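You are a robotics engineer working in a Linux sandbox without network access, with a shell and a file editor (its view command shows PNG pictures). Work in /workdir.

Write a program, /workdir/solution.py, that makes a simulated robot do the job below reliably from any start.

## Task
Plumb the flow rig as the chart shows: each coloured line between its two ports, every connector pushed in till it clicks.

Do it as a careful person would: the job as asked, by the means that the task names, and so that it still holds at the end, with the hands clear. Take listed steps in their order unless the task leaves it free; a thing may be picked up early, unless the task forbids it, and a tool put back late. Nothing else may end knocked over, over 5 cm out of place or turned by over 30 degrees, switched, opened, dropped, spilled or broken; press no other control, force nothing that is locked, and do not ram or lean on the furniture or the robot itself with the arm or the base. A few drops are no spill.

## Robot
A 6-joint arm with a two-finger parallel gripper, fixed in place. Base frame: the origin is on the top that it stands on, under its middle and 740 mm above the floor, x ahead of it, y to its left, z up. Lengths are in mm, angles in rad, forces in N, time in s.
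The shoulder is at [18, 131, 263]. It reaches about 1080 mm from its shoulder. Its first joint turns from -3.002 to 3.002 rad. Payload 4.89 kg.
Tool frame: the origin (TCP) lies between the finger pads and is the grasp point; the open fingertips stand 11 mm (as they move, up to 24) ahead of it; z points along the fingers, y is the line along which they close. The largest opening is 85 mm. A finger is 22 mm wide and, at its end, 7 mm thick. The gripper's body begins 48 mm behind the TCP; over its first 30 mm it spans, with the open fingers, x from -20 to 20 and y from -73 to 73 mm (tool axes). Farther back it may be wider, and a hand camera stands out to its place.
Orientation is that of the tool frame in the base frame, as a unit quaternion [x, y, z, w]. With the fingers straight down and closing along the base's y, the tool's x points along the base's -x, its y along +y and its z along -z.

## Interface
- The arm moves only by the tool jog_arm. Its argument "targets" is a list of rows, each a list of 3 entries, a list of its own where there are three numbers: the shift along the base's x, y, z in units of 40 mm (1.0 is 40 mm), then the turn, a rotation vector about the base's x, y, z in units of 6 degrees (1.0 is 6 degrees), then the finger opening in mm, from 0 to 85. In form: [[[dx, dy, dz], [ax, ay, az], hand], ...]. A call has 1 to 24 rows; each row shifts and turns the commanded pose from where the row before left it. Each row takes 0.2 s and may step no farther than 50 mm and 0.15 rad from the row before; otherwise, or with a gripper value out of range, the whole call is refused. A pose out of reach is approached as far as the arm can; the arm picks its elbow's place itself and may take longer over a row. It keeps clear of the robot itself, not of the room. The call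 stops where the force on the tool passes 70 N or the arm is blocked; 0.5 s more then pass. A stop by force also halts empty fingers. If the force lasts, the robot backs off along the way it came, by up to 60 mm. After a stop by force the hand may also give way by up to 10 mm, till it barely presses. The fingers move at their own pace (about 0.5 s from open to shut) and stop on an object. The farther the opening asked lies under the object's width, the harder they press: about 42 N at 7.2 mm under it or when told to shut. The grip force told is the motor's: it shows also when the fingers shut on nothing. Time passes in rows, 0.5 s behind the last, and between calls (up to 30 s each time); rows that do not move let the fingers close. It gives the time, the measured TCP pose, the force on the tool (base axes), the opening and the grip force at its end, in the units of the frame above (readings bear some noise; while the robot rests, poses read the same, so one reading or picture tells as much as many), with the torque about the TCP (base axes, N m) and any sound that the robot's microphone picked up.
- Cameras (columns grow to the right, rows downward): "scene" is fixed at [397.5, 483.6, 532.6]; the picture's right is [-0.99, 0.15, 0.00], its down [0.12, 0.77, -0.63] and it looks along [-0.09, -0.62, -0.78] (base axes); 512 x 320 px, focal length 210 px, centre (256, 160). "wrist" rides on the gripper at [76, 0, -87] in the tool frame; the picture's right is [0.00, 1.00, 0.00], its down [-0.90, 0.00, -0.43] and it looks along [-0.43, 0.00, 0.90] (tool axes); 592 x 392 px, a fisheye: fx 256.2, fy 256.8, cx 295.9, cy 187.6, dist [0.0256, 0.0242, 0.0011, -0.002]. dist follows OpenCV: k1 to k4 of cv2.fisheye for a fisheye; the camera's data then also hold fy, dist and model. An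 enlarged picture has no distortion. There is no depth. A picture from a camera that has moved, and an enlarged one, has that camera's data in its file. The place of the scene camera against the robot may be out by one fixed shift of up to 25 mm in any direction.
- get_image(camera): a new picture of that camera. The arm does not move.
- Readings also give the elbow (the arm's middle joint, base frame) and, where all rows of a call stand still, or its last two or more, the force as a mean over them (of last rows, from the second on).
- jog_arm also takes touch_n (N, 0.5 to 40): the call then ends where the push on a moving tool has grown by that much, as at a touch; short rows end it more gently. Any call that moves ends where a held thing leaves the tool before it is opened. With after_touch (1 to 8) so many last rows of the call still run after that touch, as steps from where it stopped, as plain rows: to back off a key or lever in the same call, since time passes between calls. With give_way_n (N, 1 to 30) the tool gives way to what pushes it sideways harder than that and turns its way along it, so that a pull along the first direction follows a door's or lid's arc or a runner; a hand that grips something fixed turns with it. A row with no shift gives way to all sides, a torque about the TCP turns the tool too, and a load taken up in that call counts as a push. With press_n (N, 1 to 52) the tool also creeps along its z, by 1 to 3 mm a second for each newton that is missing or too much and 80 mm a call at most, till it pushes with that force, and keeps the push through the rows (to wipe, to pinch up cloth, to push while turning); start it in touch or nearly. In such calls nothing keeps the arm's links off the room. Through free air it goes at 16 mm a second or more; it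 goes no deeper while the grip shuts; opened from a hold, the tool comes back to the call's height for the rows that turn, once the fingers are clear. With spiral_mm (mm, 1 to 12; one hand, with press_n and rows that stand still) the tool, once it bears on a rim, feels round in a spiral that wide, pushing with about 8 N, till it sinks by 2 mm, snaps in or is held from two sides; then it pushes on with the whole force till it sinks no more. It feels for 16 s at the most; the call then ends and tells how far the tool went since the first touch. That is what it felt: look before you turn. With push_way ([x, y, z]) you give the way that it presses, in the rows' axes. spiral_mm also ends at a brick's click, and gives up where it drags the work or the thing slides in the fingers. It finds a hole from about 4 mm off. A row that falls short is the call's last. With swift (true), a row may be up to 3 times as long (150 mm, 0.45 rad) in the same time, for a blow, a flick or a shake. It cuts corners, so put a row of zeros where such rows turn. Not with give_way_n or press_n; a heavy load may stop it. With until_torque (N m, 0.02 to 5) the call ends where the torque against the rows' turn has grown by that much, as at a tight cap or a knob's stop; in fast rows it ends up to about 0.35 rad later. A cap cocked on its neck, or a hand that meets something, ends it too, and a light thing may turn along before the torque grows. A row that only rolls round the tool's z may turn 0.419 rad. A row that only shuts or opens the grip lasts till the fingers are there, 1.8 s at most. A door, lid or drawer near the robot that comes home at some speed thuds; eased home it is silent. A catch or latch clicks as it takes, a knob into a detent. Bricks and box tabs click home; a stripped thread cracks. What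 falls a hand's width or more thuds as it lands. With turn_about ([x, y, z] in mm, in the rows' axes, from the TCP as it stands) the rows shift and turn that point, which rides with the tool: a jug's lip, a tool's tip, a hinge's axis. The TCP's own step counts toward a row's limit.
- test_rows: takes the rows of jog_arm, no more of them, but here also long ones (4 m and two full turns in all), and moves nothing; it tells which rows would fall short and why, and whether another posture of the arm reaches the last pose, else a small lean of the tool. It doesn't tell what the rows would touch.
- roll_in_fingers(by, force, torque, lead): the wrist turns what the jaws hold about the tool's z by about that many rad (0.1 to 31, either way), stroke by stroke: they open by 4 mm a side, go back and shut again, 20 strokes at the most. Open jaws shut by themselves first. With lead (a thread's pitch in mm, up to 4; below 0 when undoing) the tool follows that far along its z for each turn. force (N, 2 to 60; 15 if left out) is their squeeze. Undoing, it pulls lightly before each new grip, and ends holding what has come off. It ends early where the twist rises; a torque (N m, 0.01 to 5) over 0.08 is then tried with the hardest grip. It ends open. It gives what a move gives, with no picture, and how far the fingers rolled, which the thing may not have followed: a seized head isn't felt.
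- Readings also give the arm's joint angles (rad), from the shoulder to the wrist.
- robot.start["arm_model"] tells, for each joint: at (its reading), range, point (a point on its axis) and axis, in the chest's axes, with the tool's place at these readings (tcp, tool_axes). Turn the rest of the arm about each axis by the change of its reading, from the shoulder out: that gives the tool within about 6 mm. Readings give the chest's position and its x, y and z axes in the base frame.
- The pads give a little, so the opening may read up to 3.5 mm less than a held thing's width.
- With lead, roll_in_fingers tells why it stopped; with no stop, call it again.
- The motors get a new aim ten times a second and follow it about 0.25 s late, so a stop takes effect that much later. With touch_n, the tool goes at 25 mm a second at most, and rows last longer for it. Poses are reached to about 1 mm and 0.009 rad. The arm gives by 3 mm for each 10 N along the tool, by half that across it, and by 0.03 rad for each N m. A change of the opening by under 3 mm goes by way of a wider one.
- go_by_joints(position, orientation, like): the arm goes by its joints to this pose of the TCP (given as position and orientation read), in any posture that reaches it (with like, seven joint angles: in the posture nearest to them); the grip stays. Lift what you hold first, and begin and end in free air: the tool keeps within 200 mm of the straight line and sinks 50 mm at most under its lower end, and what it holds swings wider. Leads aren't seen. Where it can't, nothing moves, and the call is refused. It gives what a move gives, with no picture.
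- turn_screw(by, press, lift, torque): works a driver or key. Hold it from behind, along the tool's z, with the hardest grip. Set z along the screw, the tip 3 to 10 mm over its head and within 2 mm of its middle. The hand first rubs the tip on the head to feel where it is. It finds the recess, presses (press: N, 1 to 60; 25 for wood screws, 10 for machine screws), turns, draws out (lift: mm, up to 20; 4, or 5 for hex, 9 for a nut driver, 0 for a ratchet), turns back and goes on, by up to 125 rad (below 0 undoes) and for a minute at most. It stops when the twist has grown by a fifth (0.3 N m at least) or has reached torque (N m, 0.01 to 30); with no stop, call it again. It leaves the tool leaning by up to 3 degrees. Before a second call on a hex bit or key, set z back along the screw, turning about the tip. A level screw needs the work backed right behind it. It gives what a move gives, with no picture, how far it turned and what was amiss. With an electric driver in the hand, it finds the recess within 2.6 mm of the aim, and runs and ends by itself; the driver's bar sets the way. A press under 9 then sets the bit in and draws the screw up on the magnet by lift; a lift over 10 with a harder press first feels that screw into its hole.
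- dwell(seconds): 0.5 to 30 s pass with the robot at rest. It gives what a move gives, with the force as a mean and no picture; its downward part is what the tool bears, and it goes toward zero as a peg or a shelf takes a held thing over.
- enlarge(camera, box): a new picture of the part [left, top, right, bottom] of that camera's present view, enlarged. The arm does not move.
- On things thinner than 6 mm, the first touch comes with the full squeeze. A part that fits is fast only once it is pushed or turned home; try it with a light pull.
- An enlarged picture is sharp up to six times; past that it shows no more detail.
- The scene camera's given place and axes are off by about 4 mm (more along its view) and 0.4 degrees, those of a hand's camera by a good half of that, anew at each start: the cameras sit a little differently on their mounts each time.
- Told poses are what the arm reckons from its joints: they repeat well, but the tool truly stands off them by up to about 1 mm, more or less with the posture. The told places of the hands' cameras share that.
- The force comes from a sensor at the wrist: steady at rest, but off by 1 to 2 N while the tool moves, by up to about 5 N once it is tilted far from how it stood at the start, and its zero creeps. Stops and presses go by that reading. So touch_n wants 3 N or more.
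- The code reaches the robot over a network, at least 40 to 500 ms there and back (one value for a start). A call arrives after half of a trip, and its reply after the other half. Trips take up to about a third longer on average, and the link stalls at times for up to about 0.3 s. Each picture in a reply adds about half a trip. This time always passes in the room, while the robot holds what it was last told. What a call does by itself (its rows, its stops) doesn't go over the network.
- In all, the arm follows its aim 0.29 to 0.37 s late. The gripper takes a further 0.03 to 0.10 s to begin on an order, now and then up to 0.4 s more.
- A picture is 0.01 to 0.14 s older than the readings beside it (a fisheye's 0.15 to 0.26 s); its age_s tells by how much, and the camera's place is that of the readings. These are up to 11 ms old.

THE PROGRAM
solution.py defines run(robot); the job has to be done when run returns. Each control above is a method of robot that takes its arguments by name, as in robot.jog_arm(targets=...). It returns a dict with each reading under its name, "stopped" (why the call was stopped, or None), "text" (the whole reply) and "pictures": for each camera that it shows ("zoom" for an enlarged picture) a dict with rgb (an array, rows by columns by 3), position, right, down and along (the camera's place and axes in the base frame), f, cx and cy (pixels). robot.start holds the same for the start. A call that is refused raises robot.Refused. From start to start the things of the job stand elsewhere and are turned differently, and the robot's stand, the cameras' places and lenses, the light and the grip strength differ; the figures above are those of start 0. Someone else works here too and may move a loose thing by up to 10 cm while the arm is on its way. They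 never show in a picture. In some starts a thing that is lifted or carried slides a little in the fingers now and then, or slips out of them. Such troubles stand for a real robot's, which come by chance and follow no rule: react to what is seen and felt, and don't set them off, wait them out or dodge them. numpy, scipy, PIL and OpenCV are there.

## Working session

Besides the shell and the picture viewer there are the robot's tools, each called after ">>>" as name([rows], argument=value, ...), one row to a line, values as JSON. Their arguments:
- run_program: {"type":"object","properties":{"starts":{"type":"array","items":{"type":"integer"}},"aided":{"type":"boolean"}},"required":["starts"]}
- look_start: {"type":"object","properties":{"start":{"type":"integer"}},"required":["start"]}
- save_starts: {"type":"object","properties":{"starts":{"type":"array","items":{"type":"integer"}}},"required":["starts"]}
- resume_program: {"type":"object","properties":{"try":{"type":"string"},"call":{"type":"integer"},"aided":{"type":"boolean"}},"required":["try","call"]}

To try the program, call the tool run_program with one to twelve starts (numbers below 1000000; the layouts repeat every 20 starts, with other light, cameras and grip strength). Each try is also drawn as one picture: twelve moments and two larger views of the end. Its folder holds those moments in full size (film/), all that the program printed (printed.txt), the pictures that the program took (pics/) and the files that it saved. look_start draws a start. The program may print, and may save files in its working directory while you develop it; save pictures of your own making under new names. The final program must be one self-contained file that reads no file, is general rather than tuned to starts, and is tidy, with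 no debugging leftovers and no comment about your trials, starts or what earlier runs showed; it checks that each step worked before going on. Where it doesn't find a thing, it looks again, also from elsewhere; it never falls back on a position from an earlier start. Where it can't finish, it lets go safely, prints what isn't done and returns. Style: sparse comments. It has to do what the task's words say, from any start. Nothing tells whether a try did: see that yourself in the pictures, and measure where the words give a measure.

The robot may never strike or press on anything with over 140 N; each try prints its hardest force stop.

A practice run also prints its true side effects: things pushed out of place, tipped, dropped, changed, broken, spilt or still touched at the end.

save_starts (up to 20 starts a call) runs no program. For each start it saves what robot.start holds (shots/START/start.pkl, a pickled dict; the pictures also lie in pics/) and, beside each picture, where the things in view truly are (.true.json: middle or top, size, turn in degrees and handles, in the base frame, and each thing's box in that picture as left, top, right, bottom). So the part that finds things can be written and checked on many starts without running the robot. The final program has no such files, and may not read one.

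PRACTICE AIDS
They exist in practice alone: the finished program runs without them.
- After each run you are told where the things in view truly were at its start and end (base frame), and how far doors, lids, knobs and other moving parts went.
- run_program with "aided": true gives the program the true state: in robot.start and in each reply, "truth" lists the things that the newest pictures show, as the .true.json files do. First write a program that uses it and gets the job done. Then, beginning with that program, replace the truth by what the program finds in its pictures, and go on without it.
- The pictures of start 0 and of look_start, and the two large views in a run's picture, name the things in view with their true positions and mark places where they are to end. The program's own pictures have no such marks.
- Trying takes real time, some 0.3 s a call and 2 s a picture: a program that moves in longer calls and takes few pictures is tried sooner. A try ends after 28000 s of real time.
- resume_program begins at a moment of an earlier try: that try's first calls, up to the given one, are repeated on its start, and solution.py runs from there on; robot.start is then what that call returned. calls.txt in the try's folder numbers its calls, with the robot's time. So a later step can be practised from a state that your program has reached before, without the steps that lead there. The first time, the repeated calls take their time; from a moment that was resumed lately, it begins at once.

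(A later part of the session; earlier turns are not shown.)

```bash
cd /workdir && cat src/d_hand.py
```

```text
class Rig:
    """The ports in their order, the colour that each takes, and how the work stands."""

    def __init__(self, ports, colours):
        self.ports, self.colours, self.plugged = ports, colours, set()
        self.missed = []  # where a grip has failed
        self.turned = set()  # lines whose loose end has been turned round once

    def misses_at(self, point):
        return sum(np.linalg.norm((point - m)[:2]) < 10 for m in self.missed)

    def ports_of(self, colour):
        return [k for k, c in enumerate(self.colours) if c == colour]

    def open_ports(self, colour):
        return [k for k in self.ports_of(colour) if k not in self.plugged]

    def zone(self, colour):
        """The stretch of the bench that a line hangs over once it is plugged."""
        left, right = self.ports_of(colour)
        return self.ports[left][0] - 35, self.ports[right][0] + 35

    def seated(self, k):
        return Connector(self.colours[k], self.ports[k], axes_along(-EY))

    def obstacles(self):
        """Points on the modules, on the bottles that stand on them and below each plugged connector."""
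        profile = [(0, z) for z in range(0, 95, 10)] + [(-20, z) for z in range(90, 150, 10)]
        profile += [(y, 162) for y in range(-26, -70, -10)]
        points = [(x, y, z) for x in np.arange(self.ports[0][0] - 40, self.ports[-1][0] + 45, 8) for y, z in profile]
        points += [(self.ports[k][0] + x, y, z) for k in self.plugged
                   for x in (-6, 6) for y in range(0, 48, 8) for z in range(0, 55, 10)]
        return np.array(points)


# The lean of the fingers keeps the hand off the bottles; the body's front stands out past them.
HOLD_TILT = np.radians(13)
HOLD_AT = np.array([18.6, 0.0, -19.9])
OPENING = 19.0
TRAVEL_HEIGHT = 115.0
HANG_HEIGHT = 410.0
BENCH_DEPTH = 310.0
LITTLE = 14.0  # mm2 that may seem to lie where the fingers come down

# The hand with its fingers at OPENING, as boxes in the tool frame: x from, x to, half width, z from, z to.
HAND_BOXES = np.array([(-11, 11, 17, 0, 24), (-15, 15, 24, -12, 18), (-15, 15, 42, -35, -12), (-20, 20, 56, -55, -35),
                       (-20, 20, 72, -100, -55), (-40, 40, 40, -230, -100), (-58, -33, 16, -126, -82),
                       (40, 104, 17, -130, -84)], float)


def hand_fits(arm, rig, at, axes):
    x, y, z = ((rig.obstacles() - at) @ axes).T[:, :, None]
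    x0, x1, half, z0, z1 = HAND_BOXES.T
    hits = (x > x0 - 3) & (x < x1 + 3) & (abs(y) < half + 3) & (z > z0 - 3) & (z < z1 + 3)
    return not hits.any() and arm.reaches(at, axes) and arm.reaches([*at[:2], TRAVEL_HEIGHT], axes)


def grip_pose(connector, backward=False, yaw=0.0, roll=0.0):
    """Where the hand stands to take a lying connector; backward, the camera is on the side of its nose."""
    way = turn(EZ * yaw) @ connector.nose * (-1 if backward else 1)
    frame = axes_along(way) @ turn(EX * roll)
    at = connector.middle + frame @ (EX * BODY_LEN / 2 - HOLD_AT) + EZ * 12 * abs(roll)
    return at, hand_axes(way, HOLD_TILT, roll)


def pinch_pose(point, way, tilt):
    """Where the hand stands to pinch a tube that lies along way."""
    axes = hand_axes(way, tilt)
    return point * [1, 1, 0] - axes @ [11 * np.sign(tilt), 0, 23.5], axes


def twists(arm, pose, goal):
    """Whether the wrist has to go the long way round between two poses, which winds the tube up."""
    here, there = arm.joints_for(*pose), arm.joints_for(*goal)
    return there is not None and abs(here[-1] - there[-1]) > np.pi


def grip_style(arm, rig, connector, backward=False):
    """The plainest (backward, yaw, roll) with which the hand can take the connector and turn it to the rig."""
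    facing, winding = hand_axes(EY if backward else -EY, HOLD_TILT), None
    for yaw, roll in ((0, 0), (0.15, 0), (-0.15, 0), (0, 0.1), (0, -0.1), (0, 0.2), (0, -0.2)):
        at, axes = grip_pose(connector, backward, yaw, roll)
        if hand_fits(arm, rig, at, axes):
            if not twists(arm, (at, axes), (at, facing)):
                return backward, yaw, roll
            winding = winding or (backward, yaw, roll)
    return winding if connector.colour in rig.turned and not backward else None


def litter(bench, colour, at, way, half_width):
    """How many mm2 of other things lie on this piece of a line, or beside it where the fingers come down."""
    reach = OPENING / 2
    return (bench.covered(bench.lines[colour], at, way, (-12, 13), (half_width + 3, reach + 8))
            + bench.covered(bench.others[colour], at, way, (-12, 13), (0, reach + 8))
            + bench.covered(bench.bodies, at, way, (-12, 13), (reach + 8, reach + 13)))


def fingers_fit(bench, connector):
    return litter(bench, connector.colour, connector.middle, connector.nose, BODY_R) < LITTLE


def travel(arm, at, axes, **options):
    """Goes up, over and down to a pose."""
    height = max(TRAVEL_HEIGHT, at[2])
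    start = np.array([*arm.at[:2], np.clip(arm.at[2], TRAVEL_HEIGHT, TRAVEL_HEIGHT + 30)])
    over = np.array([*at[:2], min(height, TRAVEL_HEIGHT + 30)])
    if min(arm.at[2], height) > TRAVEL_HEIGHT + 30:
        arm.move(at, axes=axes, **options)
    else:
        arm.move((start, arm.axes), (over, axes), (at, axes), **options)


def lower_to(arm, at, axes, leeway=4):
    """Feels for the bench with the open fingers, then lifts their tips off it: they reach farther as they shut."""
    arm.move(at + EZ * 16, axes=axes, pace=20)
    free = arm.force
    arm.jog([((at + EZ * 6 - arm.at) / 6, STILL)] * 6 + [(-0.6 * EZ, STILL)] * 14 + [(STILL, STILL)] * 2, touch_n=5)
    if arm.at[2] > at[2] + leeway:
        raise Trouble("something lies under the fingers")
    clear = arm.at[2] + 1.3
    arm.nudge(EZ * (1.3 + np.clip((arm.force - free)[2], 0, 15) / STIFFNESS))
    for _ in range(2):
        if arm.at[2] < clear - 0.4:
            arm.nudge(EZ * (clear - arm.at[2]))


def look_closely(arm, connector, style):
    """The connector as two near views show it, and a map of what lies round it."""
    at, axes = grip_pose(connector, *style)
    spots = [at + axes @ [0, side, 0] + EZ * 70 for side in (28, -28, 0)]
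    views = []
    for spot in [s for s in spots if arm.reaches(s, axes)][:2]:
        if views:
            arm.move(spot, axes=axes)
        else:
            travel(arm, spot, axes, grip=50 if spot[1] < 75 else 85)
        views.append(arm.look_at(connector.middle, 52))
    middle = connector.middle[:2]
    bench = BenchMap(views, middle - 60, middle + 60)
    near = [c for c in bench.connectors(connector.colour) if c.matches(connector, 22)]
    if not near:
        raise Trouble("the connector is no longer where it was seen")
    found = min(near, key=lambda c: np.linalg.norm(c.middle - connector.middle))
    found = found.refined(views, [3, 3, 4, 0.001, 0.15, 0.15], 5)
    if found.score < 0.5 or not 3 < found.middle[2] < 30:
        raise Trouble("the connector was not seen clearly")
    found.at = found.at + EZ * max(0, BODY_R - 0.5 - found.middle[2])
    return found, BenchMap(views, middle - 60, middle + 60, found.middle[2])


def held_as_seen(view, held, spread, search=4):
    return held.carried(*view.tool).refined([view], spread, search, held_outline).relative(*view.tool)


def holding(arm):
    return arm.grip == 0 and abs(arm.gap - 2 * BODY_R) < 2


def pick(arm, rig, connector, backward=False):
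    """Takes a connector off the bench; returns how it sits in the hand."""
    rig.missed.append(connector.middle)
    seen, bench = look_closely(arm, connector, grip_style(arm, rig, connector, backward))
    style = grip_style(arm, rig, seen, backward)
    if style is None or not fingers_fit(bench, seen):
        raise Trouble("there is no room for the fingers")
    at, axes = grip_pose(seen, *style)
    arm.move(at + EZ * 45, axes=axes, grip=OPENING)
    lower_to(arm, at, axes)
    arm.set_grip(0)
    if not holding(arm):
        raise Trouble("the fingers did not close on the connector")
    rig.missed.pop()
    held = Connector(seen.colour, turn(EY * (np.pi - HOLD_TILT)).T @ HOLD_AT, turn(EY * (np.pi - HOLD_TILT)).T)
    if backward:
        return Connector(seen.colour, held.at - held.nose * BODY_LEN, held.axes @ turn(EZ * np.pi))
    held.at = held.at + held.axes[:, 2] * ((seen.at - arm.at) @ arm.axes - held.at) @ held.axes[:, 2]
    return held_as_seen(arm.look_at(seen.middle, 30), held, [3, 1, 0.01, 0.001, 0.05, 0.005])


def pinch(arm, rig, point, at, axes):
    """Takes hold of a line on the bench."""
    rig.missed.append(point)
    travel(arm, at + EZ * 45, axes, grip=OPENING)
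    lower_to(arm, at, axes, leeway=8)
    arm.set_grip(0)
    if arm.gap < 0.5:
        raise Trouble("the fingers closed on nothing")


def let_go(arm):
    arm.set_grip(OPENING + 3)
    arm.move(arm.at + EZ * 35, pace=15)


def put_down(arm, at, axes):
    travel(arm, at + EZ * 30, axes, pace=30)
    arm.move(at + EZ * 10, axes=axes, pace=10)
    arm.nudge(at + EZ * 2.5 - arm.at, rows=8, touch_n=6)
    let_go(arm)


def aloft(arm, *place):
    """A pose at a high place; near the robot and far from it, the hand has to roll to get there."""
    for roll in (0, 0.2, -0.2, 0.4, -0.4, 0.6, -0.6, 0.8, -0.8):
        axes = hand_axes(-EY, HOLD_TILT, roll)
        if arm.reaches(place, axes, (0.4, 2.7)):
            return np.array(place, float), axes
    return None


def laying_path(arm, tail, head):
    """Poses that set a hanging line's free end down at x = tail and lay its tube round toward x = head."""
    path = [aloft(arm, tail + (head - tail) * share, y, z)
            for share, y, z in ((0, 25, HANG_HEIGHT), (0, 25, 378), (0.15, 65, 342), (0.55, 125, 270), (1, 135, 190))]
    return None if None in path else path


def lay_out(arm, path):
    """Lifts the held line clear of the others, glides over without setting it swinging, and lays it down."""
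    rises = ([aloft(arm, x, 70, z) for z in (230, 335, 350, 365, 380, HANG_HEIGHT)]
             for x in np.linspace(arm.at[0], path[0][0][0], 12))
    rise = next((r for r in rises if None not in r), [aloft(arm, path[0][0][0], 70, 230) or path[0]])
    arm.move(np.array([*arm.at[:2], TRAVEL_HEIGHT]), *rise, pace=30)
    at, axes, (goal, goal_axes) = arm.at, arm.axes, path[0]
    shares = np.linspace(0, 1, 21)[1:]
    arm.move(*[(at + (goal - at) * s, turn(rotvec(goal_axes @ axes.T) * s) @ axes)
               for s in shares - np.sin(2 * np.pi * shares) / (2 * np.pi)], pace=49)
    arm.move(*path[1:], pace=20)


def port_axes(arm, port, held):
    """The hand's axes that point the held connector into a port, rolled so that the arm works at ease."""
    nose = held.nose
    tilt = np.clip(np.arctan2(nose[2], -nose[0]), HOLD_TILT - 0.04, HOLD_TILT + 0.3)
    for elbow in ((0.55, 2.66), (0.2, 2.76)):
        for roll in (0, -0.1, 0.1, -0.2, 0.2, -0.3, 0.3):
            axes = hand_axes(-EY, tilt, roll)
            if all(arm.reaches(port + shift - axes @ held.tip, axes, elbow) for shift in ([0, -15, 0], [0, 45, 45])):
                return axes
    raise Trouble("the port is out of reach")


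def feel_port(arm, port, held, axes):
    """Touches the panel just under the hole, which fixes the depth; a picture then shows hole and connector."""
    up = np.cross(axes[:, 1], EY)
    under = port - 6 * up - axes @ held.tip
    arm.move(under + 18 * EY, axes=axes, pace=15)
    held = held_as_seen(arm.look_at(port + 25 * EY, 36), held, [4, 1, 0.3, 0.001, 0.1, 0.005], 6)
    arm.move(port - 6 * up - axes @ held.tip + 7 * EY, axes=axes, pace=6, touch_n=5)
    touched = any(arm.nudge(-13 * EY, rows=22, touch_n=3.5) for _ in range(2))
    if not touched or not holding(arm):
        raise Trouble("the connector did not touch the panel")
    view = arm.look_at(port + 18 * EY, 32)
    (hole, _), fit = track((port, np.column_stack([np.cross(EY, up), EY, up])), [3, 0.01, 3, 0.001, 0.001, 0.001],
                           [view], [view.darkness()], port_outline, 4, (1, 0.6, 0.4, 0.3))
    seen = held.carried(*view.tool)
    seen.at = seen.at - EY * seen.tip[1]
    seen = seen.refined([view], [0.01, 1, 4, 0.001, 0.1, 0.005], 5, held_outline)
    goal = arm.at + hole - seen.tip
    arm.nudge(4 * EY, rest=0)
    return (hole, goal) if min(fit, seen.score) > 0.6 else None, seen.relative(*view.tool)


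def push_home(arm, goal):
    """Pushes the connector in from goal, where its tip is at the mouth of the hole; returns how deep it got."""
    arm.move(goal + 11 * EY, pace=8)
    for out in (6, 3, 1):
        arm.nudge((goal + out * EY - arm.at) * [0.6, 1, 0.6], rows=2)
    free = arm.force
    arm.nudge(-4.5 * EY, rows=4)
    if (goal - arm.at)[1] > 1.2:
        arm.nudge(-10.5 * EY, rows=10, touch_n=18)
    depth = (goal - arm.at)[1]
    arm.nudge(EY * np.clip((arm.force - free)[1] - 2, 0, 30) / STIFFNESS)
    return depth


def plug(arm, rig, held, k):
    """Carries the held connector to its port and pushes it in till it clicks."""
    port = rig.ports[k]
    axes = port_axes(arm, port, held)
    travel(arm, np.array([port[0], 95, TRAVEL_HEIGHT]), axes, pace=30)
    for _ in range(5):
        if not holding(arm):
            raise Trouble("the connector slipped out")
        aim, held = feel_port(arm, port, held, axes)
        axes = port_axes(arm, port, held)
        if (axes @ held.nose)[1] > -0.99:
            raise Trouble("the connector has turned in the fingers")
        if aim is None or (arm.axes @ held.nose)[1] > -0.9985 and np.linalg.norm(rotvec(axes.T @ arm.axes)) > 0.03:
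            continue
        rig.ports[k], goal = aim
        arm.heard = ""
        depth = push_home(arm, goal)
        if depth > 3:
            clicked = "snap" in arm.heard
            rig.plugged.add(k)
            rig.missed.clear()
            let_go(arm)
            if not clicked or depth < NOSE_LEN - 1.5:
                check_plug(arm, rig, k)
            return
        arm.move(goal + 8 * EY, pace=4)
    raise Trouble("the connector did not go in")


def check_plug(arm, rig, k):
    """Looks whether the connector sits flush in its port and pushes it home if not; True if it needed nothing."""
    flush = rig.seated(k)
    held = flush.relative(*grip_pose(flush))
    axes = port_axes(arm, rig.ports[k], held)
    at, untouched = flush.at - axes @ held.at, True
    inward = np.sign(rig.ports[-1][0] / 2 - at[0])
    for aside in (0, 25, 0, 40):
        travel(arm, at + [inward * aside, 28, 45], axes, grip=50)
        seen = flush.refined([arm.look_at(flush.middle, 36)], [6, 1.5, 0.3, 0.001, 0.05, 0.05], 6)
        gap = seen.at[1]
        if seen.score < 0.5 or gap > NOSE_LEN + 1:
            continue
        if gap < 1.7:
            return untouched
        untouched = False
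        arm.move(at + [0, gap + 2, 45], grip=OPENING)
        arm.move(at + [0, gap + 2, 0], pace=5, touch_n=6)
        arm.set_grip(0)
        if holding(arm):
            arm.nudge(-EY * (gap + 5), rows=12, touch_n=20)
            arm.nudge(3 * EY)
        let_go(arm)
    rig.plugged.discard(k)
    return False
```

```bash
cd /workdir && cat src/e_job.py
```

```text
LANE = 55.0
SLACK_SPAN = 270.0  # ends farther apart than this drag each other about


def map_bench(arm, rig, wide=False):
    """A map of the bench in front of the rig, from nearly straight above."""
    left, right = rig.ports[0][0], rig.ports[-1][0]
    places = np.linspace(left + 10, right - 45, 4)
    axes, views = hand_axes(-EY, -0.2), []
    for x in places[::1 if arm.at[0] < places.mean() else -1]:
        inward = np.sign(places.mean() - x)
        spots = [np.array([x + inward * step, 95 + step * (inward > 0), 250]) for step in range(0, 150, 20)]
        spot = next((s for s in spots if arm.reaches(s, axes)), None)
        if spot is not None:
            travel(arm, spot, axes, grip=85, exact=False)
            views += wide_look(arm) if wide else [arm.tile([166, 0, 426, 260])]
    margin = 350 if wide else 190
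    return BenchMap(views, (left - margin, -60 if wide else 0), (right + margin, 380))


def loose_connectors(rig, bench):
    loose = []
    for colour in HUES:
        ghosts = [view.eye + (rig.seated(k).middle - view.eye) * (view.eye[2] - BODY_R) / (view.eye[2] - rig.ports[k][2])
                  for k in rig.ports_of(colour) if k in rig.plugged for view in bench.views]
        found = [c for c in bench.connectors(colour) if all(np.linalg.norm(c.middle - g) > 14 for g in ghosts)
                 and (c.middle[1] > 4 or not rig.ports[0][0] - 90 < c.middle[0] < rig.ports[-1][0] + 90)]
        for coarse in found[:len(rig.open_ports(colour))]:
            view = min(bench.views, key=lambda v: np.linalg.norm(v.eye - coarse.at) - 1e3 * v.shows(v.project(coarse.at)))
            fine = coarse.refined([view], [3, 3, 0.01, 0.001, 0.001, 0.15], 0)
            loose.append(fine if fine.score > 0.6 else coarse)
    return loose


def in_the_way(rig, loose, colour):
    """The ends of each other line that lies in or across a line's zone."""
    low, high = rig.zone(colour)
    lines = [[c for c in loose if c.colour == other] for other in HUES if other != colour]
    return [ends for ends in lines if any(c.middle[0] > low + 20 for c in ends) and any(c.middle[0] < high - 20 for c in ends)]


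def lines_to_do(rig, loose):
    """A line that is begun comes first, then those whose zone is free, from the left."""
    return sorted((c for c in HUES if rig.open_ports(c)),
                  key=lambda c: (len(rig.open_ports(c)), bool(in_the_way(rig, loose, c)), rig.zone(c)))


def stretch(rig, colour, point):
    """How far the point is from where a line's tube leaves its plugged end; 0 for a line that is loose."""
    return max((np.linalg.norm(point - rig.ports[k] - END_LEN * EY)
                for k in rig.ports_of(colour) if k in rig.plugged), default=0.0)


def room_for(rig, bench, spot):
    """Whether a connector could lie there and be taken again."""
    litter = (bench.covered(bench.others[spot.colour], spot.middle, spot.nose, (-30, 22), (0, 21))
              + bench.covered(bench.bodies, spot.middle, spot.nose, (-30, 28), (0, 28)))
    legs = all(abs(spot.middle[0] - rig.ports[k][0]) > 30 or spot.middle[1] > 140 for k in rig.plugged)
    return litter < 10 and legs and 40 < spot.middle[1] < BENCH_DEPTH - 60 and stretch(rig, spot.colour, spot.at) < TUBE_LEN - 60


def free_spots(arm, rig, bench, colour, places):
    """Ways to lay a connector down at the first of the places that have room, pointing at the rig if it can."""
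    ways = [(rank + 12 * abs(yaw), np.array([x, y, BODY_R]), turn(EZ * yaw) @ -EY)
            for rank, (x, y) in enumerate(places) for yaw in (0, 0.5, -0.5, 1.0, -1.0)]
    spots = (Connector(colour, at + way * BODY_LEN / 2, axes_along(way)) for _, at, way in sorted(ways, key=lambda w: w[0]))
    return list(islice((s for s in spots if room_for(rig, bench, s) and grip_style(arm, rig, s)), 80))


def places_near(rig, bench, colour, point):
    """Places a short way off, those in the open and near the line's port first."""
    home = min((rig.ports[k][:2] + [0, 110] for k in rig.open_ports(colour)), key=lambda p: abs(p[0] - point[0]))
    steps = np.array([step for step in product(range(-160, 161, 20), repeat=2) if np.hypot(*step) > 40])
    places = point[:2] + steps
    costs = np.hypot(*(places - home).T) + 0.5 * np.hypot(*steps.T) - 3 * np.minimum(bench.clearance(colour, places), 50)
    return places[costs.argsort()]


def can_take(arm, rig, bench, connector, backward=False):
    return (not rig.misses_at(connector.middle) and fingers_fit(bench, connector) and grip_style(arm, rig, connector, backward)
            and not bench.lain_on(connector.colour, bench.line_from(connector)[:18]))


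def holds_on(arm, rig, colour, line, order):
    """The ways in which the hand gets at a line's points: (index, sign, tilt, pose)."""
    for i in order:
        raised = 0 < stretch(rig, colour, line[i]) < 90 and i * STRIDE > TUBE_LEN / 2
        if not raised and line[i][1] < BENCH_DEPTH:
            for sign, tilt in product((1, -1), (0.0, HOLD_TILT)):
                pose = pinch_pose(line[i], sign * unit(line[i - 2] - line[i + 2]), tilt)
                if hand_fits(arm, rig, *pose):
                    yield i, sign, tilt, pose


def litter_along(bench, colour, line, first):
    """The litter at every other point on the first half of a line, by index."""
    return {i: litter(bench, colour, line[i], unit(line[i - 2] - line[i + 2]), BODY_R if i * STRIDE < END_LEN + 12 else TUBE_R)
            for i in range(first, min(len(line) - 3, 56), 2)}


def carry_by_tube(arm, rig, bench, colour, line, spots):
    """Lifts an end clear of what it lies against by its tube, and lays it in one of the spots."""
    free = [i for i, amount in litter_along(bench, colour, line, 14).items() if amount < LITTLE and not rig.misses_at(line[i])]
    free.sort(key=lambda i: i + 20 * bench.lain_on(colour, line[i - 10:i + 10]))
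    for i, sign, tilt, (at, axes) in holds_on(arm, rig, colour, line, free):
        trail = i * STRIDE
        lift = EZ * max(90, trail + 15)
        for spot in spots:
            goal, goal_axes = pinch_pose(spot.at - spot.nose * trail, sign * spot.nose, tilt)
            path = [(at + lift, axes)] + [(goal + EZ * 6 + (spot.nose * (trail - 30) + lift) * s, goal_axes) for s in (1, 0.5, 0)]
            if (goal[1] < BENCH_DEPTH - 30 and all(stretch(rig, colour, p) < TUBE_LEN - trail + 15 for p, _ in path)
                    and all(hand_fits(arm, rig, *pose) for pose in path) and not twists(arm, *path[:2])):
                pinch(arm, rig, line[i], at, axes)
                if arm.gap > 2 * TUBE_R + 1.5:
                    raise Trouble("the fingers closed on more than the tube")
                rig.missed.pop()
                arm.move(*path, pace=15)
                let_go(arm)
                return True
    return False


def tug(arm, rig, bench, colour, line):
    """Where the fingers have no room, takes hold of an end all the same and slides it a little toward the open."""
    amounts = litter_along(bench, colour, line, 3)
    order = sorted(amounts, key=lambda i: amounts[i] + 3 * i + 300 * (i * STRIDE > BODY_LEN) + 100 * rig.misses_at(line[i]))
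    for i, _, _, (at, axes) in holds_on(arm, rig, colour, line, order):
        slides = [turn(EZ * yaw) @ axes[:, 1] * length for yaw in (0, 0.6, -0.6) for length in (30, -30, 50, -50)]
        slides = [s for s in slides if 50 < (line[3] + s)[1] < BENCH_DEPTH and hand_fits(arm, rig, at + s, axes)
                  and stretch(rig, colour, at + s) < TUBE_LEN - i * STRIDE]
        if slides:
            slide = slides[bench.clearance(colour, line[3] + np.array(slides)).argmax()]
            pinch(arm, rig, line[i], at, axes)
            arm.nudge(3 * EZ)
            arm.nudge(slide, rows=12, touch_n=6)
            let_go(arm)
            return True
    return False


def shift(arm, rig, bench, connector, places):
    """Moves an end to the first of the places that has room."""
    spots = free_spots(arm, rig, bench, connector.colour, places)
    for backward in (b for b in (False, True) if can_take(arm, rig, bench, connector, b)):
        for pose in (grip_pose(spot, backward) for spot in spots):
            if hand_fits(arm, rig, *pose):
                pick(arm, rig, connector, backward)
                put_down(arm, *pose)
                return True
    return carry_by_tube(arm, rig, bench, connector.colour, bench.line_from(connector), spots)


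def clear_zone(arm, rig, bench, loose, colour):
    """Shifts an end of another line out of a line's zone, but not past a third connector.

    A line in the first zone is parked beside the rig. Elsewhere one free end is enough to lift a line out by.
    """
    side = -1 if 0 in rig.ports_of(colour) else 1
    edge = rig.zone(colour)[side > 0]
    for ends in in_the_way(rig, loose, colour):
        if side > 0 and any(c.middle[0] > edge for c in ends):
            continue
        lanes = [(c, edge + side * (10 + LANE * n)) for n, c in enumerate(sorted(ends, key=lambda c: side * c.middle[0]))]
        for connector, lane in reversed(lanes):
            way = side * (lane - connector.middle[0])
            passed = [c for c in loose if c not in ends and 0 < side * (c.middle[0] - connector.middle[0]) < way]
            places = [(lane + side * step, y) for step in (0, 12, 24, -10) for y in (105, 85, 125, 145, 65)]
            if way > 20 and not passed and shift(arm, rig, bench, connector, places):
                return True
    return False


def stays_put(arm, rig, bench, loose, tail, k, side):
    """Whether one end of a line can be left lying while the other goes to port k."""
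    span = side * (tail.middle[0] - rig.ports[k][0])
    others = [c.middle for c in loose if c.colour != tail.colour] + [rig.ports[j] for j in rig.plugged]
    return (50 < span < SLACK_SPAN and not any(0 < side * (p[0] - rig.ports[k][0]) < span for p in others)
            and can_take(arm, rig, bench, tail))


def begin_line(arm, rig, bench, loose, colour):
    """Plugs a line's first end so that the other is left in the open, laying the line out anew if need be.

    A tube keeps its curl, so each end has one port of the two from which the line hangs without a twist.
    """
    ends = [c for c in loose if c.colour == colour]
    plans = []
    for head in (c for c in ends if can_take(arm, rig, bench, c)):
        for k, side in zip(rig.ports_of(colour), (1, -1)):
            suits = side * curl(bench.line_from(head))
            tails = [c for c in ends if c is not head and side * (c.middle[0] - head.middle[0]) > 0]
            if suits > 0 and tails and stays_put(arm, rig, bench, loose, tails[0], k, side):
                plug(arm, rig, pick(arm, rig, head), k)
                return True
            for span in range(70, 150, 10):
                x = rig.ports[k][0] + side * span
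                clear = bench.clearance(colour, np.array([(x, y) for y in (75, 100, 125)])).min()
                plans.append((0.1 * abs(span - 95) - min(clear, 45) - 18 * suits, head, k, x))
    for _, head, k, x in sorted(plans, key=lambda p: p[0]):
        path = laying_path(arm, x, rig.ports[k][0])
        if path:
            held = pick(arm, rig, head)
            lay_out(arm, path)
            plug(arm, rig, held, k)
            return True
    return False


def free_an_end(arm, rig, bench, colour, ends):
    """Brings an end that cannot be taken, or is hidden, into the open."""
    if ends:
        return (any(shift(arm, rig, bench, c, places_near(rig, bench, colour, c.middle)) for c in ends)
                or any(tug(arm, rig, bench, colour, bench.line_from(c)) for c in ends))
    stubs = [bench.follow(colour, rig.ports[k] + 45 * EY, EY)[::-1] for k in rig.ports_of(colour) if k in rig.plugged]
    line = stubs[0] if stubs else bench.stray_line(colour)
    if len(line) < 8:
        return False
    spots = free_spots(arm, rig, bench, colour, places_near(rig, bench, colour, line[0]))
    return carry_by_tube(arm, rig, bench, colour, line, spots) or tug(arm, rig, bench, colour, line)


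def advance(arm, rig, bench, loose, colour):
    """Does the next thing that brings a line on, if there is one."""
    ends, ports = [c for c in loose if c.colour == colour], rig.open_ports(colour)
    if len(ports) == 2:
        if clear_zone(arm, rig, bench, loose, colour) or begin_line(arm, rig, bench, loose, colour):
            return True
    elif ends and can_take(arm, rig, bench, ends[0]):
        plug(arm, rig, pick(arm, rig, ends[0]), ports[0])
        return True
    freed = free_an_end(arm, rig, bench, colour, ends)
    rig.turned.add(colour)
    return freed


def work(arm, rig):
    """Looks over the bench and takes one step; False if there is none to take."""
    for wide in (False, True):
        bench = map_bench(arm, rig, wide)
        loose = loose_connectors(rig, bench)
        if any(advance(arm, rig, bench, loose, c) for c in lines_to_do(rig, loose)[:None if wide else 1]):
            return True
    rig.missed.clear()
    return False


def back_off(arm):
    """Sets down what is held, in front of the rig, and lifts the hand clear."""
    if arm.grip == 0 and arm.gap > 1 and arm.at[2] > 40:
        arm.nudge(EY * max(0, 90 - arm.at[1]), rows=8)
        arm.nudge(EZ * (30 - arm.at[2]), rows=24, touch_n=6)
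    arm.set_grip(OPENING + 3)
    arm.nudge(EZ * max(0, TRAVEL_HEIGHT - arm.at[2]), rows=6)


def plumb(arm, rig):
    idle = 0
    for _ in range(60):
        try:
            done = len(rig.plugged) == len(rig.ports)
            if done or "pop" in arm.heard:
                arm.heard = ""
                if all([check_plug(arm, rig, k) for k in sorted(rig.plugged)]) and done:
                    return
            else:
                idle = 0 if work(arm, rig) else idle + 1
        except (Trouble, arm.robot.Refused) as trouble:
            print("Looking again:", trouble)
            back_off(arm)
        if idle == 3:
            break
    left = ", ".join(f"{colour} in port {k + 1}" for k, colour in enumerate(rig.colours) if k not in rig.plugged)
    raise Trouble(f"still to plug: {left}" if left else "not every connector was seen to sit flush")


def run(robot):
    arm = Arm(robot)
    try:
        find_lines(arm)
        calibrate_camera(arm)
        ports = find_ports(arm)
        plumb(arm, Rig(ports, read_chart(arm, ports)))
        travel(arm, np.array([ports[-1][0] / 2, 150, 250]), hand_axes(-EY), exact=False)
        print("All lines are plugged as the chart shows.")
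    except (Trouble, robot.Refused) as trouble:
        print("The rig is not plumbed:", trouble)
```

```bash
cd /workdir && ls; ls tries 2>/dev/null | tail -15; cat dev/rep.py; cat dev/x_log.py; cat dev/x_dbg.py; cat dev/sum.py
```

```text
dev
pics
runs
shots
solution.py
src
src_v021
start0
import re,sys
bl=re.split(r'^#',open(f'/workdir/runs/{sys.argv[1]}/replies.txt').read(),flags=re.M)[1:]
for x in bl:
    if int(sys.argv[2])<=int(x.split()[0])<=int(sys.argv[3]):
        print(' | '.join(l for l in x.split('\n') if l and not l.startswith(('chest','elbow','ft_','joint','orientation','time','mean')))[:330])


class Logged:
    def __init__(self, robot):
        self._r=robot; self.start=robot.start; self.Refused=robot.Refused; self.n=0
        self.f=open('replies.txt','w')
    def __getattr__(self,name):
        fn=getattr(self._r,name)
        def call(**kw):
            self.n+=1
            r=fn(**kw)
            if name!='enlarge':
                k={a:b for a,b in kw.items() if a!='targets'}
                t=kw.get('targets')
                if t: k['rows']=len(t); k['sum']=(np.sum([x[0] for x in t],0)*40).round(1).tolist(); k['grip']=t[-1][2]
                self.f.write(f"#{self.n} {name} {k}\n{r['text']}\n"); self.f.flush()
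            return r
        return call


_track=track
_n=[0]
def track(pose, spread, views, signals, outline, search, reaches):
    (at,axes),fit=_track(pose, spread, views, signals, outline, search, reaches)
    _n[0]+=1
    for j,view in enumerate(views):
        im = (view.rgb*200/view.white.mean()).clip(0,255).astype(np.uint8)[..., ::-1].copy()
        m, n = outline(view, at, axes)
        for p in view.project(at + m @ axes.T):
            if abs(p).max()<5000: cv2.circle(im, tuple(np.round(p*16).astype(int).tolist()), 16, (255, 0, 255), -1, cv2.LINE_AA, 4)
        cv2.putText(im,f'{fit:.2f}',(500,20),0,0.6,(0,0,255),2)
        cv2.imwrite(f't{_n[0]:03d}_{j}_{outline.__name__[:4]}.jpg', im)
    return (at,axes),fit


import time as _time
np.set_printoptions(suppress=True,precision=1,linewidth=200)
_A=[None]
def _d(c): return f"{c.colour[0].upper()}({c.middle[0]:.0f},{c.middle[1]:.0f},{np.degrees(np.arctan2(c.nose[1],c.nose[0])):.0f}d)"
def _say(*a): print(f"[{_A[0].reading['time_s']:.0f}s #{_A[0].robot.n}]",*a,file=_F,flush=True)
_F=open('debug.txt','w')
def _wrap(name,before=None,after=None):
    fn=globals()[name]
    def w(*a,**k):
        if before: before(*a,**k)
        try: r=fn(*a,**k)
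        except Trouble as t:
            if name in('work','check_plug'): _say('TROUBLE',t)
            raise
        if after: after(r,*a,**k)
        return r
    globals()[name]=w
_m=[0]
def _img(b):
    h,w=b.bodies.shape; return b.strip(b.low[0]+np.arange(w),b.low[1]+np.arange(h),5.0)
def _loose(r,rig,bench):
    _m[0]+=1
    im=(_img(bench)[...,::-1]*200).clip(0,255).astype(np.uint8).copy()
    for c in r:
        p=(c.tip[:2]-bench.low);q=(c.tip+c.nose*8)[:2]-bench.low
        cv2.line(im,tuple(p.astype(int).tolist()),tuple(q.astype(int).tolist()),(255,0,255),2)
    cv2.imwrite(f'map{_m[0]:02d}.png',im)
    _say(f'map{_m[0]}',' '.join(_d(c) for c in r))
_wrap('loose_connectors',after=_loose)
_wrap('work',after=lambda r,*a:r or _say('idle'))
def _h(h): 
    R=turn(EY*(np.pi-HOLD_TILT)); return f"{R@h.at-HOLD_AT} pitch {np.degrees(np.arcsin((R@h.nose)[2])):.1f} fit {h.score:.2f}"
_wrap('pick',before=lambda arm,rig,c,b=False:_say('pick',_d(c),'backward' if b else ''),after=lambda r,arm,*a:_say(' held',_h(r),'gap',arm.gap,'t',_n[0]))
_wrap('look_closely',after=lambda r,*a:_say(' close',_d(r[0]),f'z {r[0].middle[2]:.1f} pitch {np.degrees(np.arcsin(r[0].nose[2])):.0f} fit {r[0].score:.2f}',a[2]))
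_wrap('put_down',before=lambda arm,at,axes:_say('put_down',at))
_wrap('plug',before=lambda arm,rig,h,k:_say('plug',k))
_wrap('feel_port',after=lambda r,arm,port,*a:_say(' feel',None if r[0] is None else r[0][0]-port,_h(r[1]),'t',_n[0]))
_wrap('push_home',after=lambda r,arm,goal:_say(' depth',round(r,1),arm.heard.split(),arm.at-goal))
_wrap('check_plug',after=lambda r,arm,rig,k:(not r) and _say(' check',k,r,k in rig.plugged,'t',_n[0]))
_wrap('carry_by_tube',after=lambda r,arm,rig,b,c,t,s:_say('tube',c[0],len(t),len(s),r,arm.at[:2].round() if r else ''))
_wrap('pinch',before=lambda arm,rig,p,at,axes:_say(' pinch',p[:2]))
_wrap('lay_out',before=lambda arm,path:_say('lay_out',path[0][0]))
_wrap('lower_to',after=lambda r,arm,at,axes,**k:_say(' low',arm.at-at,arm.force))
_wrap('shift',after=lambda r,*a:r or _say('no shift'))
_wrap('read_chart',after=lambda r,arm,ports:_say('rig',arm.frame[0],round(np.degrees(heading(arm.frame[1]))-90,1),''.join(c[0] for c in r),arm.mount[0]-CAMERA_AT))
_Arm=Arm
def Arm(robot):
    _A[0]=_Arm(Logged(robot)); return _A[0]
def _end(r,arm,rig):
    b=map_bench(arm,rig); cv2.imwrite('final.png',(_img(b)[...,::-1]*200).clip(0,255).astype(np.uint8))
    _say('DONE cpu',round(_time.process_time()))
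_wrap('plumb',after=_end)
_wrap('tug',after=lambda r,arm,rig,b,c,t:_say('tug',c[0],len(t),r,arm.at[:2].round() if r else ''))
_refined=Connector.refined
def _ref(self,views,spread,search,outline=connector_outline):
    r=_refined(self,views,spread,search,outline)
    if list(spread)==[6, 1.5, 0.3, 0.001, 0.05, 0.05]: _say(' flush',round(r.at[0]),f'{r.at[1]:.1f} {r.score:.2f}')
    return r
Connector.refined=_ref
import re,glob,sys
for f in sorted(glob.glob(f'/workdir/runs/{sys.argv[1]}_start*/debug.txt'),key=lambda d:int(d.split('start')[1].split('/')[0])):
    s=f.split('start')[1].split('/')[0]
    if len(sys.argv)>2 and s not in sys.argv[2:]: continue
    out=[];m=0
    for l in open(f):
        t,l=l.split('] ',1); l=l.strip()
        if l.startswith('map'): m=l.split()[0][3:]
        elif l.startswith('pick'): out.append(f'{m}:'+l[5:].replace('d)',')').replace(' backward','b'))
        elif l.startswith('plug'): out.append('>'+l[5:])
        elif l.startswith('put_down'): out.append('v')
        elif l.startswith('lay_out'): out.append('L'+str(round(float(l.split('[')[1].split()[0]))))
        elif l.startswith('depth'):
            if 'snap' not in l or float(l.split()[1])<8: out.append('!'+l)
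        elif l.startswith('feel None'): out.append('!feel')
        elif l.startswith(('close','held','low','feel','rig','pinch','flush')): pass
        elif l.startswith('DONE'): out.append('DONE'+t.split()[0][1:])
        else: out.append(f'{{{m}:'+l[:70].replace('TROUBLE ','!').replace('; the commanded pose is','')+'}')
    print(s,' '.join(out))
```

```bash
cd /workdir && cat runs/024_start17/debug.txt | tail -75; ls runs/024_start17 | head -30; cat runs/024_start17/printed.txt
```

```text
[804s #469] lay_out [304.  25. 410.]
[808s #470] DROP [-38.  70. 365.]
[810s #471] TROUBLE injected
[822s #481] map18 R(-93,82,-148d)
[822s #481]  pinch [-42.7 114.4]
[838s #486]  low [ 0.3 -0.3  2.6] [ 0.2 -0.1  0.2]
[843s #488] DROP [ 46.  86. 108.]
[845s #489] TROUBLE injected
[863s #500] map19 R(33,19,-116d) R(-65,54,-130d)
[863s #500] pick R(-65,54,-130d) 
[870s #504]  close R(-60,57,-133d) z 7.0 pitch 2 fit 0.96 (False, 0, 0)
[883s #510]  low [0.7 0.2 1.3] [ 0.9  0.1 -0. ]
[884s #512]  held [ 0.3 -0.2 -1.7] pitch -0.2 fit 0.76 gap 11.6 t 141
[884s #512] lay_out [304.  25. 410.]
[899s #515] plug 6
[910s #522]  feel [ 0.5  0.  -0.8] [ 1.6 -0.  -2.3] pitch 1.6 fit 1.00 t 144
[923s #529]  depth 8.8 ['snap'] [-0.3 -8.7  0.3]
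[936s #539] map20 R(454,99,-151d)
[936s #539]  pinch [491.6 121.8]
[949s #543]  low [-0.1 -0.1  2.5] [ 0.5 -0.2  0.2]
[961s #548] tube r 98 80 True [314. 163.]
[970s #556] map21 R(347,110,173d)
[970s #556] pick R(347,110,173d) 
[983s #561]  close R(349,109,173d) z 7.1 pitch -2 fit 0.90 (False, 0, 0)
[983s #561] TROUBLE there is no room for the fingers
[1004s #572] map22 R(347,110,173d)
[1004s #572]  pinch [473.2 127.2]
[1018s #576]  low [-0.1 -0.4  2.6] [ 0.7 -0.3 -0.3]
[1032s #581] tube r 96 80 True [418. 140.]
[1042s #589] map23 R(309,93,-171d)
[1042s #589] pick R(309,93,-171d) 
[1055s #594]  close R(312,92,-171d) z 7.1 pitch -3 fit 0.94 (False, -0.15, 0)
[1065s #598]  low [ 0.2  0.  -0.6] [ 1.3 -0.1 -0.2]
[1067s #600]  held [-0.2 -0.1  0.8] pitch 1.3 fit 1.00 gap 11.6 t 151
[1067s #600] plug 4
[1086s #608]  feel [ 0.6  0.  -0.3] [ 1.   0.  -0.1] pitch 2.3 fit 1.00 t 154
[1098s #615]  depth 9.5 ['snap'] [-0.  -9.3  0.1]
[1105s #619]  flush -1 -0.1 0.94
[1108s #621]  flush 104 -0.3 0.96
[1110s #623]  flush 154 0.8 0.94
[1112s #625]  flush 249 0.6 0.94
[1114s #627]  flush 301 -1.4 0.47
[1117s #629]  flush 296 -0.6 0.36
[1119s #631]  flush 304 -0.8 0.36
[1121s #633]  flush 303 -0.6 0.38
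[1121s #633]  check 4 False False t 162
[1123s #635]  flush 349 0.2 0.99
[1125s #637]  flush 444 3.3 1.00
[1142s #646]  flush 445 0.7 1.00
[1142s #646]  check 6 False True t 165
[1144s #648]  flush 494 1.1 0.99
[1148s #650]  flush -1 -0.2 0.94
[1150s #652]  flush 104 -0.2 0.94
[1152s #654]  flush 154 0.5 0.94
[1155s #656]  flush 249 0.9 0.94
[1157s #658]  flush 350 0.2 0.97
[1160s #660]  flush 444 0.8 1.00
[1162s #662]  flush 494 0.8 0.97
[1171s #670] map24 R(338,115,17d)
[1171s #670] pick R(338,115,17d) 
[1179s #674]  close R(337,113,17d) z 5.7 pitch -1 fit 0.83 (False, 0, 0)
[1188s #678]  low [ 0.3 -0.2  0.5] [ 0.7 -0.4  0.2]
[1190s #680]  held [ 0.2 -0.  -0.5] pitch 0.2 fit 0.95 gap 11.6 t 176
[1190s #680] plug 4
[1204s #687]  feel [-0.1  0.  -0.1] [ 1.2  0.1 -1.2] pitch 1.0 fit 0.86 t 179
[1217s #694]  depth 9.1 ['snap'] [-0.2 -8.9  0. ]
[1223s #698]  flush -1 0.2 0.91
[1226s #700]  flush 104 0.1 0.94
[1228s #702]  flush 154 0.4 0.95
[1230s #704]  flush 249 0.4 0.94
[1232s #706]  flush 299 0.2 0.97
[1235s #708]  flush 349 0.5 0.99
[1237s #710]  flush 444 0.8 1.00
[1239s #712]  flush 495 0.7 0.99
[1248s #720] DONE cpu 69
calls.txt
debug.txt
film
film.png
final.png
map01.png
map02.png
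map03.png
map04.png
map05.png
map06.png
map07.png
map08.png
map09.png
map10.png
map11.png
map12.png
map13.png
map14.png
map15.png
map16.png
map17.png
map18.png
map19.png
map20.png
map21.png
map22.png
map23.png
map24.png
pics
Looking again: something lies under the fingers
Looking again: injected
Looking again: injected
Looking again: the connector was not seen clearly
Looking again: injected
Looking again: injected
Looking again: there is no room for the fingers
All lines are plugged as the chart shows.
```

```bash
cd /workdir && python3 dev/rep.py 024_start17 600 646; python3 dev/m.py 2 700 runs/024_start17/map23.png runs/024_start17/map24.png runs/024_start17/t159_0_conn.jpg runs/024_start17/t164_0_conn.jpg runs/024_start17/t154_0_held.jpg runs/024_start17/t162_0_conn.jpg; cat dev/m.py
```

```text
601 jog_arm {'rows': 21, 'sum': [-7.6, -5.3, 88.4], 'grip': 0.0} | position: [233.3, 520.6, 115.3] | contact_force: [0.6, 0.1, -0.2] | finger_gap: 11.6 | grip_force: 37.3
602 jog_arm {'rows': 22, 'sum': [-8.0, -5.6, 0.0], 'grip': 0.0} | position: [226.3, 514.9, 115.4] | contact_force: [1.3, 0.9, -0.2] | finger_gap: 11.6 | grip_force: 36.2
603 jog_arm {'rows': 8, 'sum': [34.2, -35.0, -57.6], 'grip': 0.0} | position: [259.9, 480.2, 57.6] | contact_force: [1.1, 1.1, 0.6] | finger_gap: 11.6 | grip_force: 36.5
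605 jog_arm {'touch_n': 5, 'rows': 4, 'sum': [8.3, -8.3, 0.1], 'grip': 0.0} | position: [268.9, 472.0, 57.5] | contact_force: [0.9, 0.7, 0.1] | finger_gap: 11.6 | grip_force: 36.8
606 jog_arm {'touch_n': 3.5, 'rows': 24, 'sum': [9.1, -9.2, 0.0], 'grip': 0.0} | position: [272.6, 468.7, 57.8] | contact_force: [0.4, 1.7, -0.3] | finger_gap: 11.6 | grip_force: 36.5 | stopped in row 13: the force on the tool changed by as much as was asked; the commanded pose now lies on the row's line, as far along as the too
608 jog_arm {'rows': 1, 'sum': [-2.8, 2.8, 0.0], 'grip': 0.0} | position: [269.9, 471.2, 57.8] | contact_force: [0.7, 0.4, 0.7] | finger_gap: 11.6 | grip_force: 36.7
609 jog_arm {'rows': 4, 'sum': [-4.6, 5.7, 6.7], 'grip': 0.0} | position: [264.9, 476.7, 64.6] | contact_force: [1.3, 0.3, 0.0] | finger_gap: 11.6 | grip_force: 36.9
610 jog_arm {'rows': 4, 'sum': [3.8, -3.5, -0.1], 'grip': 0.0} | position: [268.9, 473.8, 64.3] | contact_force: [0.7, 1.4, -0.1] | finger_gap: 11.6 | grip_force: 37.2
611 jog_arm {'rows': 4, 'sum': [2.1, -2.5, 0.1], 'grip': 0.0} | position: [270.9, 471.2, 64.3] | contact_force: [1.1, 0.9, 0.0] | finger_gap: 11.6 | grip_force: 36.7
612 jog_arm {'rows': 4, 'sum': [1.4, -1.4, 0.1], 'grip': 0.0} | position: [272.2, 469.8, 65.0] | contact_force: [0.9, 1.3, -0.3] | finger_gap: 11.6 | grip_force: 36.4
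613 jog_arm {'rows': 6, 'sum': [3.2, -3.2, 0.0], 'grip': 0.0} | position: [274.7, 467.1, 64.6] | contact_force: [-2.9, 4.1, -0.2] | finger_gap: 11.6 | grip_force: 36.8
614 jog_arm {'touch_n': 18, 'rows': 12, 'sum': [7.4, -7.5, 0.0], 'grip': 0.0} | position: [279.6, 462.3, 64.8] | contact_force: [-9.7, 10.6, -1.2] | finger_gap: 11.6 | grip_force: 37.2 | heard: snap
615 jog_arm {'rows': 3, 'sum': [-2.4, 2.4, 0.0], 'grip': 0.0} | position: [279.5, 462.5, 64.6] | contact_force: [-4.0, 3.8, -1.1] | finger_gap: 11.6 | grip_force: 36.6
616 jog_arm {'rows': 3, 'sum': [0.0, 0.0, 0.0], 'grip': 22.0} | position: [279.7, 462.6, 64.7] | contact_force: [0.9, 0.8, 0.7] | finger_gap: 22.4 | grip_force: 0.1
617 jog_arm {'rows': 5, 'sum': [0.0, 0.0, 35.0], 'grip': 22.0} | position: [279.8, 462.0, 100.2] | contact_force: [0.2, 1.4, -0.3] | finger_gap: 22.4 | grip_force: 0.0
618 jog_arm {'rows': 11, 'sum': [-230.5, -188.8, 9.8], 'grip': 50.0} | position: [49.9, 272.8, 109.6] | contact_force: [1.1, 1.3, 0.1] | finger_gap: 50.4 | grip_force: 0.1 | heard: pop
620 jog_arm {'rows': 7, 'sum': [71.4, 71.7, 0.1], 'grip': 50.0} | position: [121.2, 344.6, 109.4] | contact_force: [1.2, 0.8, 0.5] | finger_gap: 50.4 | grip_force: 0.1
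622 jog_arm {'rows': 6, 'sum': [35.5, 35.0, 0.3], 'grip': 50.0} | position: [156.7, 379.6, 109.8] | contact_force: [1.3, 1.2, 0.4] | finger_gap: 50.4 | grip_force: 0.0
624 jog_arm {'rows': 7, 'sum': [67.5, 66.8, -0.3], 'grip': 50.0} | position: [224.3, 446.7, 109.5] | contact_force: [1.2, 0.8, 0.8] | finger_gap: 50.4 | grip_force: 0.1
626 jog_arm {'rows': 6, 'sum': [35.5, 34.8, -0.7], 'grip': 50.0} | position: [260.3, 481.2, 109.1] | contact_force: [1.4, 1.0, 0.6] | finger_gap: 50.4 | grip_force: 0.1
628 jog_arm {'rows': 5, 'sum': [-18.3, -17.3, -0.3], 'grip': 50.0} | position: [241.4, 464.0, 109.0] | contact_force: [1.4, 1.0, 0.4] | finger_gap: 50.4 | grip_force: 0.1
630 jog_arm {'rows': 5, 'sum': [18.4, 17.5, -0.2], 'grip': 50.0} | position: [259.9, 481.5, 108.5] | contact_force: [1.4, 0.4, 0.5] | finger_gap: 50.4 | grip_force: 0.1
632 jog_arm {'rows': 5, 'sum': [-28.6, -28.1, 0.3], 'grip': 50.0} | position: [231.3, 453.6, 108.5] | contact_force: [1.2, 0.9, 0.0] | finger_gap: 50.4 | grip_force: 0.1
634 jog_arm {'rows': 6, 'sum': [64.0, 63.1, 0.1], 'grip': 50.0} | position: [295.3, 516.1, 109.0] | contact_force: [0.8, 0.7, 0.0] | finger_gap: 50.4 | grip_force: 0.0
636 jog_arm {'rows': 7, 'sum': [67.6, 67.5, -0.6], 'grip': 50.0} | position: [363.0, 583.7, 109.1] | contact_force: [0.6, 1.1, 0.3] | finger_gap: 50.4 | grip_force: 0.0
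638 jog_arm {'rows': 3, 'sum': [15.9, -16.3, -0.7], 'grip': 19.0} | position: [378.3, 567.6, 107.9] | contact_force: [1.5, 1.2, 0.4] | finger_gap: 19.2 | grip_force: 0.0
639 jog_arm {'touch_n': 6, 'rows': 11, 'sum': [0.6, -0.2, -44.5], 'grip': 19.0} | position: [379.0, 567.8, 63.5] | contact_force: [1.2, 0.7, 0.5] | finger_gap: 19.2 | grip_force: 0.0
640 jog_arm {'rows': 3, 'sum': [0.0, 0.0, 0.0], 'grip': 0.0} | position: [379.0, 567.9, 63.6] | contact_force: [1.2, 1.6, 0.6] | finger_gap: 11.6 | grip_force: 36.9
641 jog_arm {'touch_n': 20, 'rows': 14, 'sum': [5.8, -5.9, 0.0], 'grip': 0.0} | position: [380.8, 565.7, 64.1] | contact_force: [-9.9, 11.9, -0.4] | finger_gap: 11.6 | grip_force: 36.7
642 jog_arm {'rows': 3, 'sum': [-2.1, 2.1, 0.0], 'grip': 0.0} | position: [380.8, 565.8, 64.0] | contact_force: [-5.6, 7.6, -0.6] | finger_gap: 11.6 | grip_force: 36.8
643 jog_arm {'rows': 3, 'sum': [0.0, 0.0, 0.0], 'grip': 22.0} | position: [380.7, 565.8, 64.0] | contact_force: [1.1, 1.0, 0.0] | finger_gap: 22.4 | grip_force: 0.0
644 jog_arm {'rows': 5, 'sum': [0.0, 0.0, 35.0], 'grip': 22.0} | position: [383.5, 563.5, 98.4] | contact_force: [1.3, 0.7, -0.2] | finger_gap: 22.4 | grip_force: 0.1
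645 jog_arm {'rows': 5, 'sum': [-38.4, 2.5, 10.0], 'grip': 50.0} | position: [345.0, 565.9, 108.9] | contact_force: [1.4, 1.5, 0.2] | finger_gap: 50.4 | grip_force: 0.0
import sys,cv2,numpy as np
# usage: m.py cols width files...
cols=int(sys.argv[1]);W=int(sys.argv[2]);fs=sys.argv[3:]
ims=[]
for f in fs:
    im=cv2.imread(f)
    im=cv2.resize(im,(W,int(W*im.shape[0]/im.shape[1])),interpolation=cv2.INTER_AREA if W<im.shape[1] else cv2.INTER_CUBIC)
    cv2.putText(im,f.split('/')[-1][:-4],(5,16),0,0.5,(0,0,255),1)
    ims.append(im)
rows=[]
for i in range(0,len(ims),cols):
    r=ims[i:i+cols];H=max(x.shape[0] for x in r)
    r=[np.pad(x,((0,H-x.shape[0]),(0,0),(0,0))) for x in r]
    while len(r)<cols:r.append(r[0]*0)
    rows.append(np.hstack(r))
cv2.imwrite('/workdir/dev/a.png',np.vstack(rows))
```

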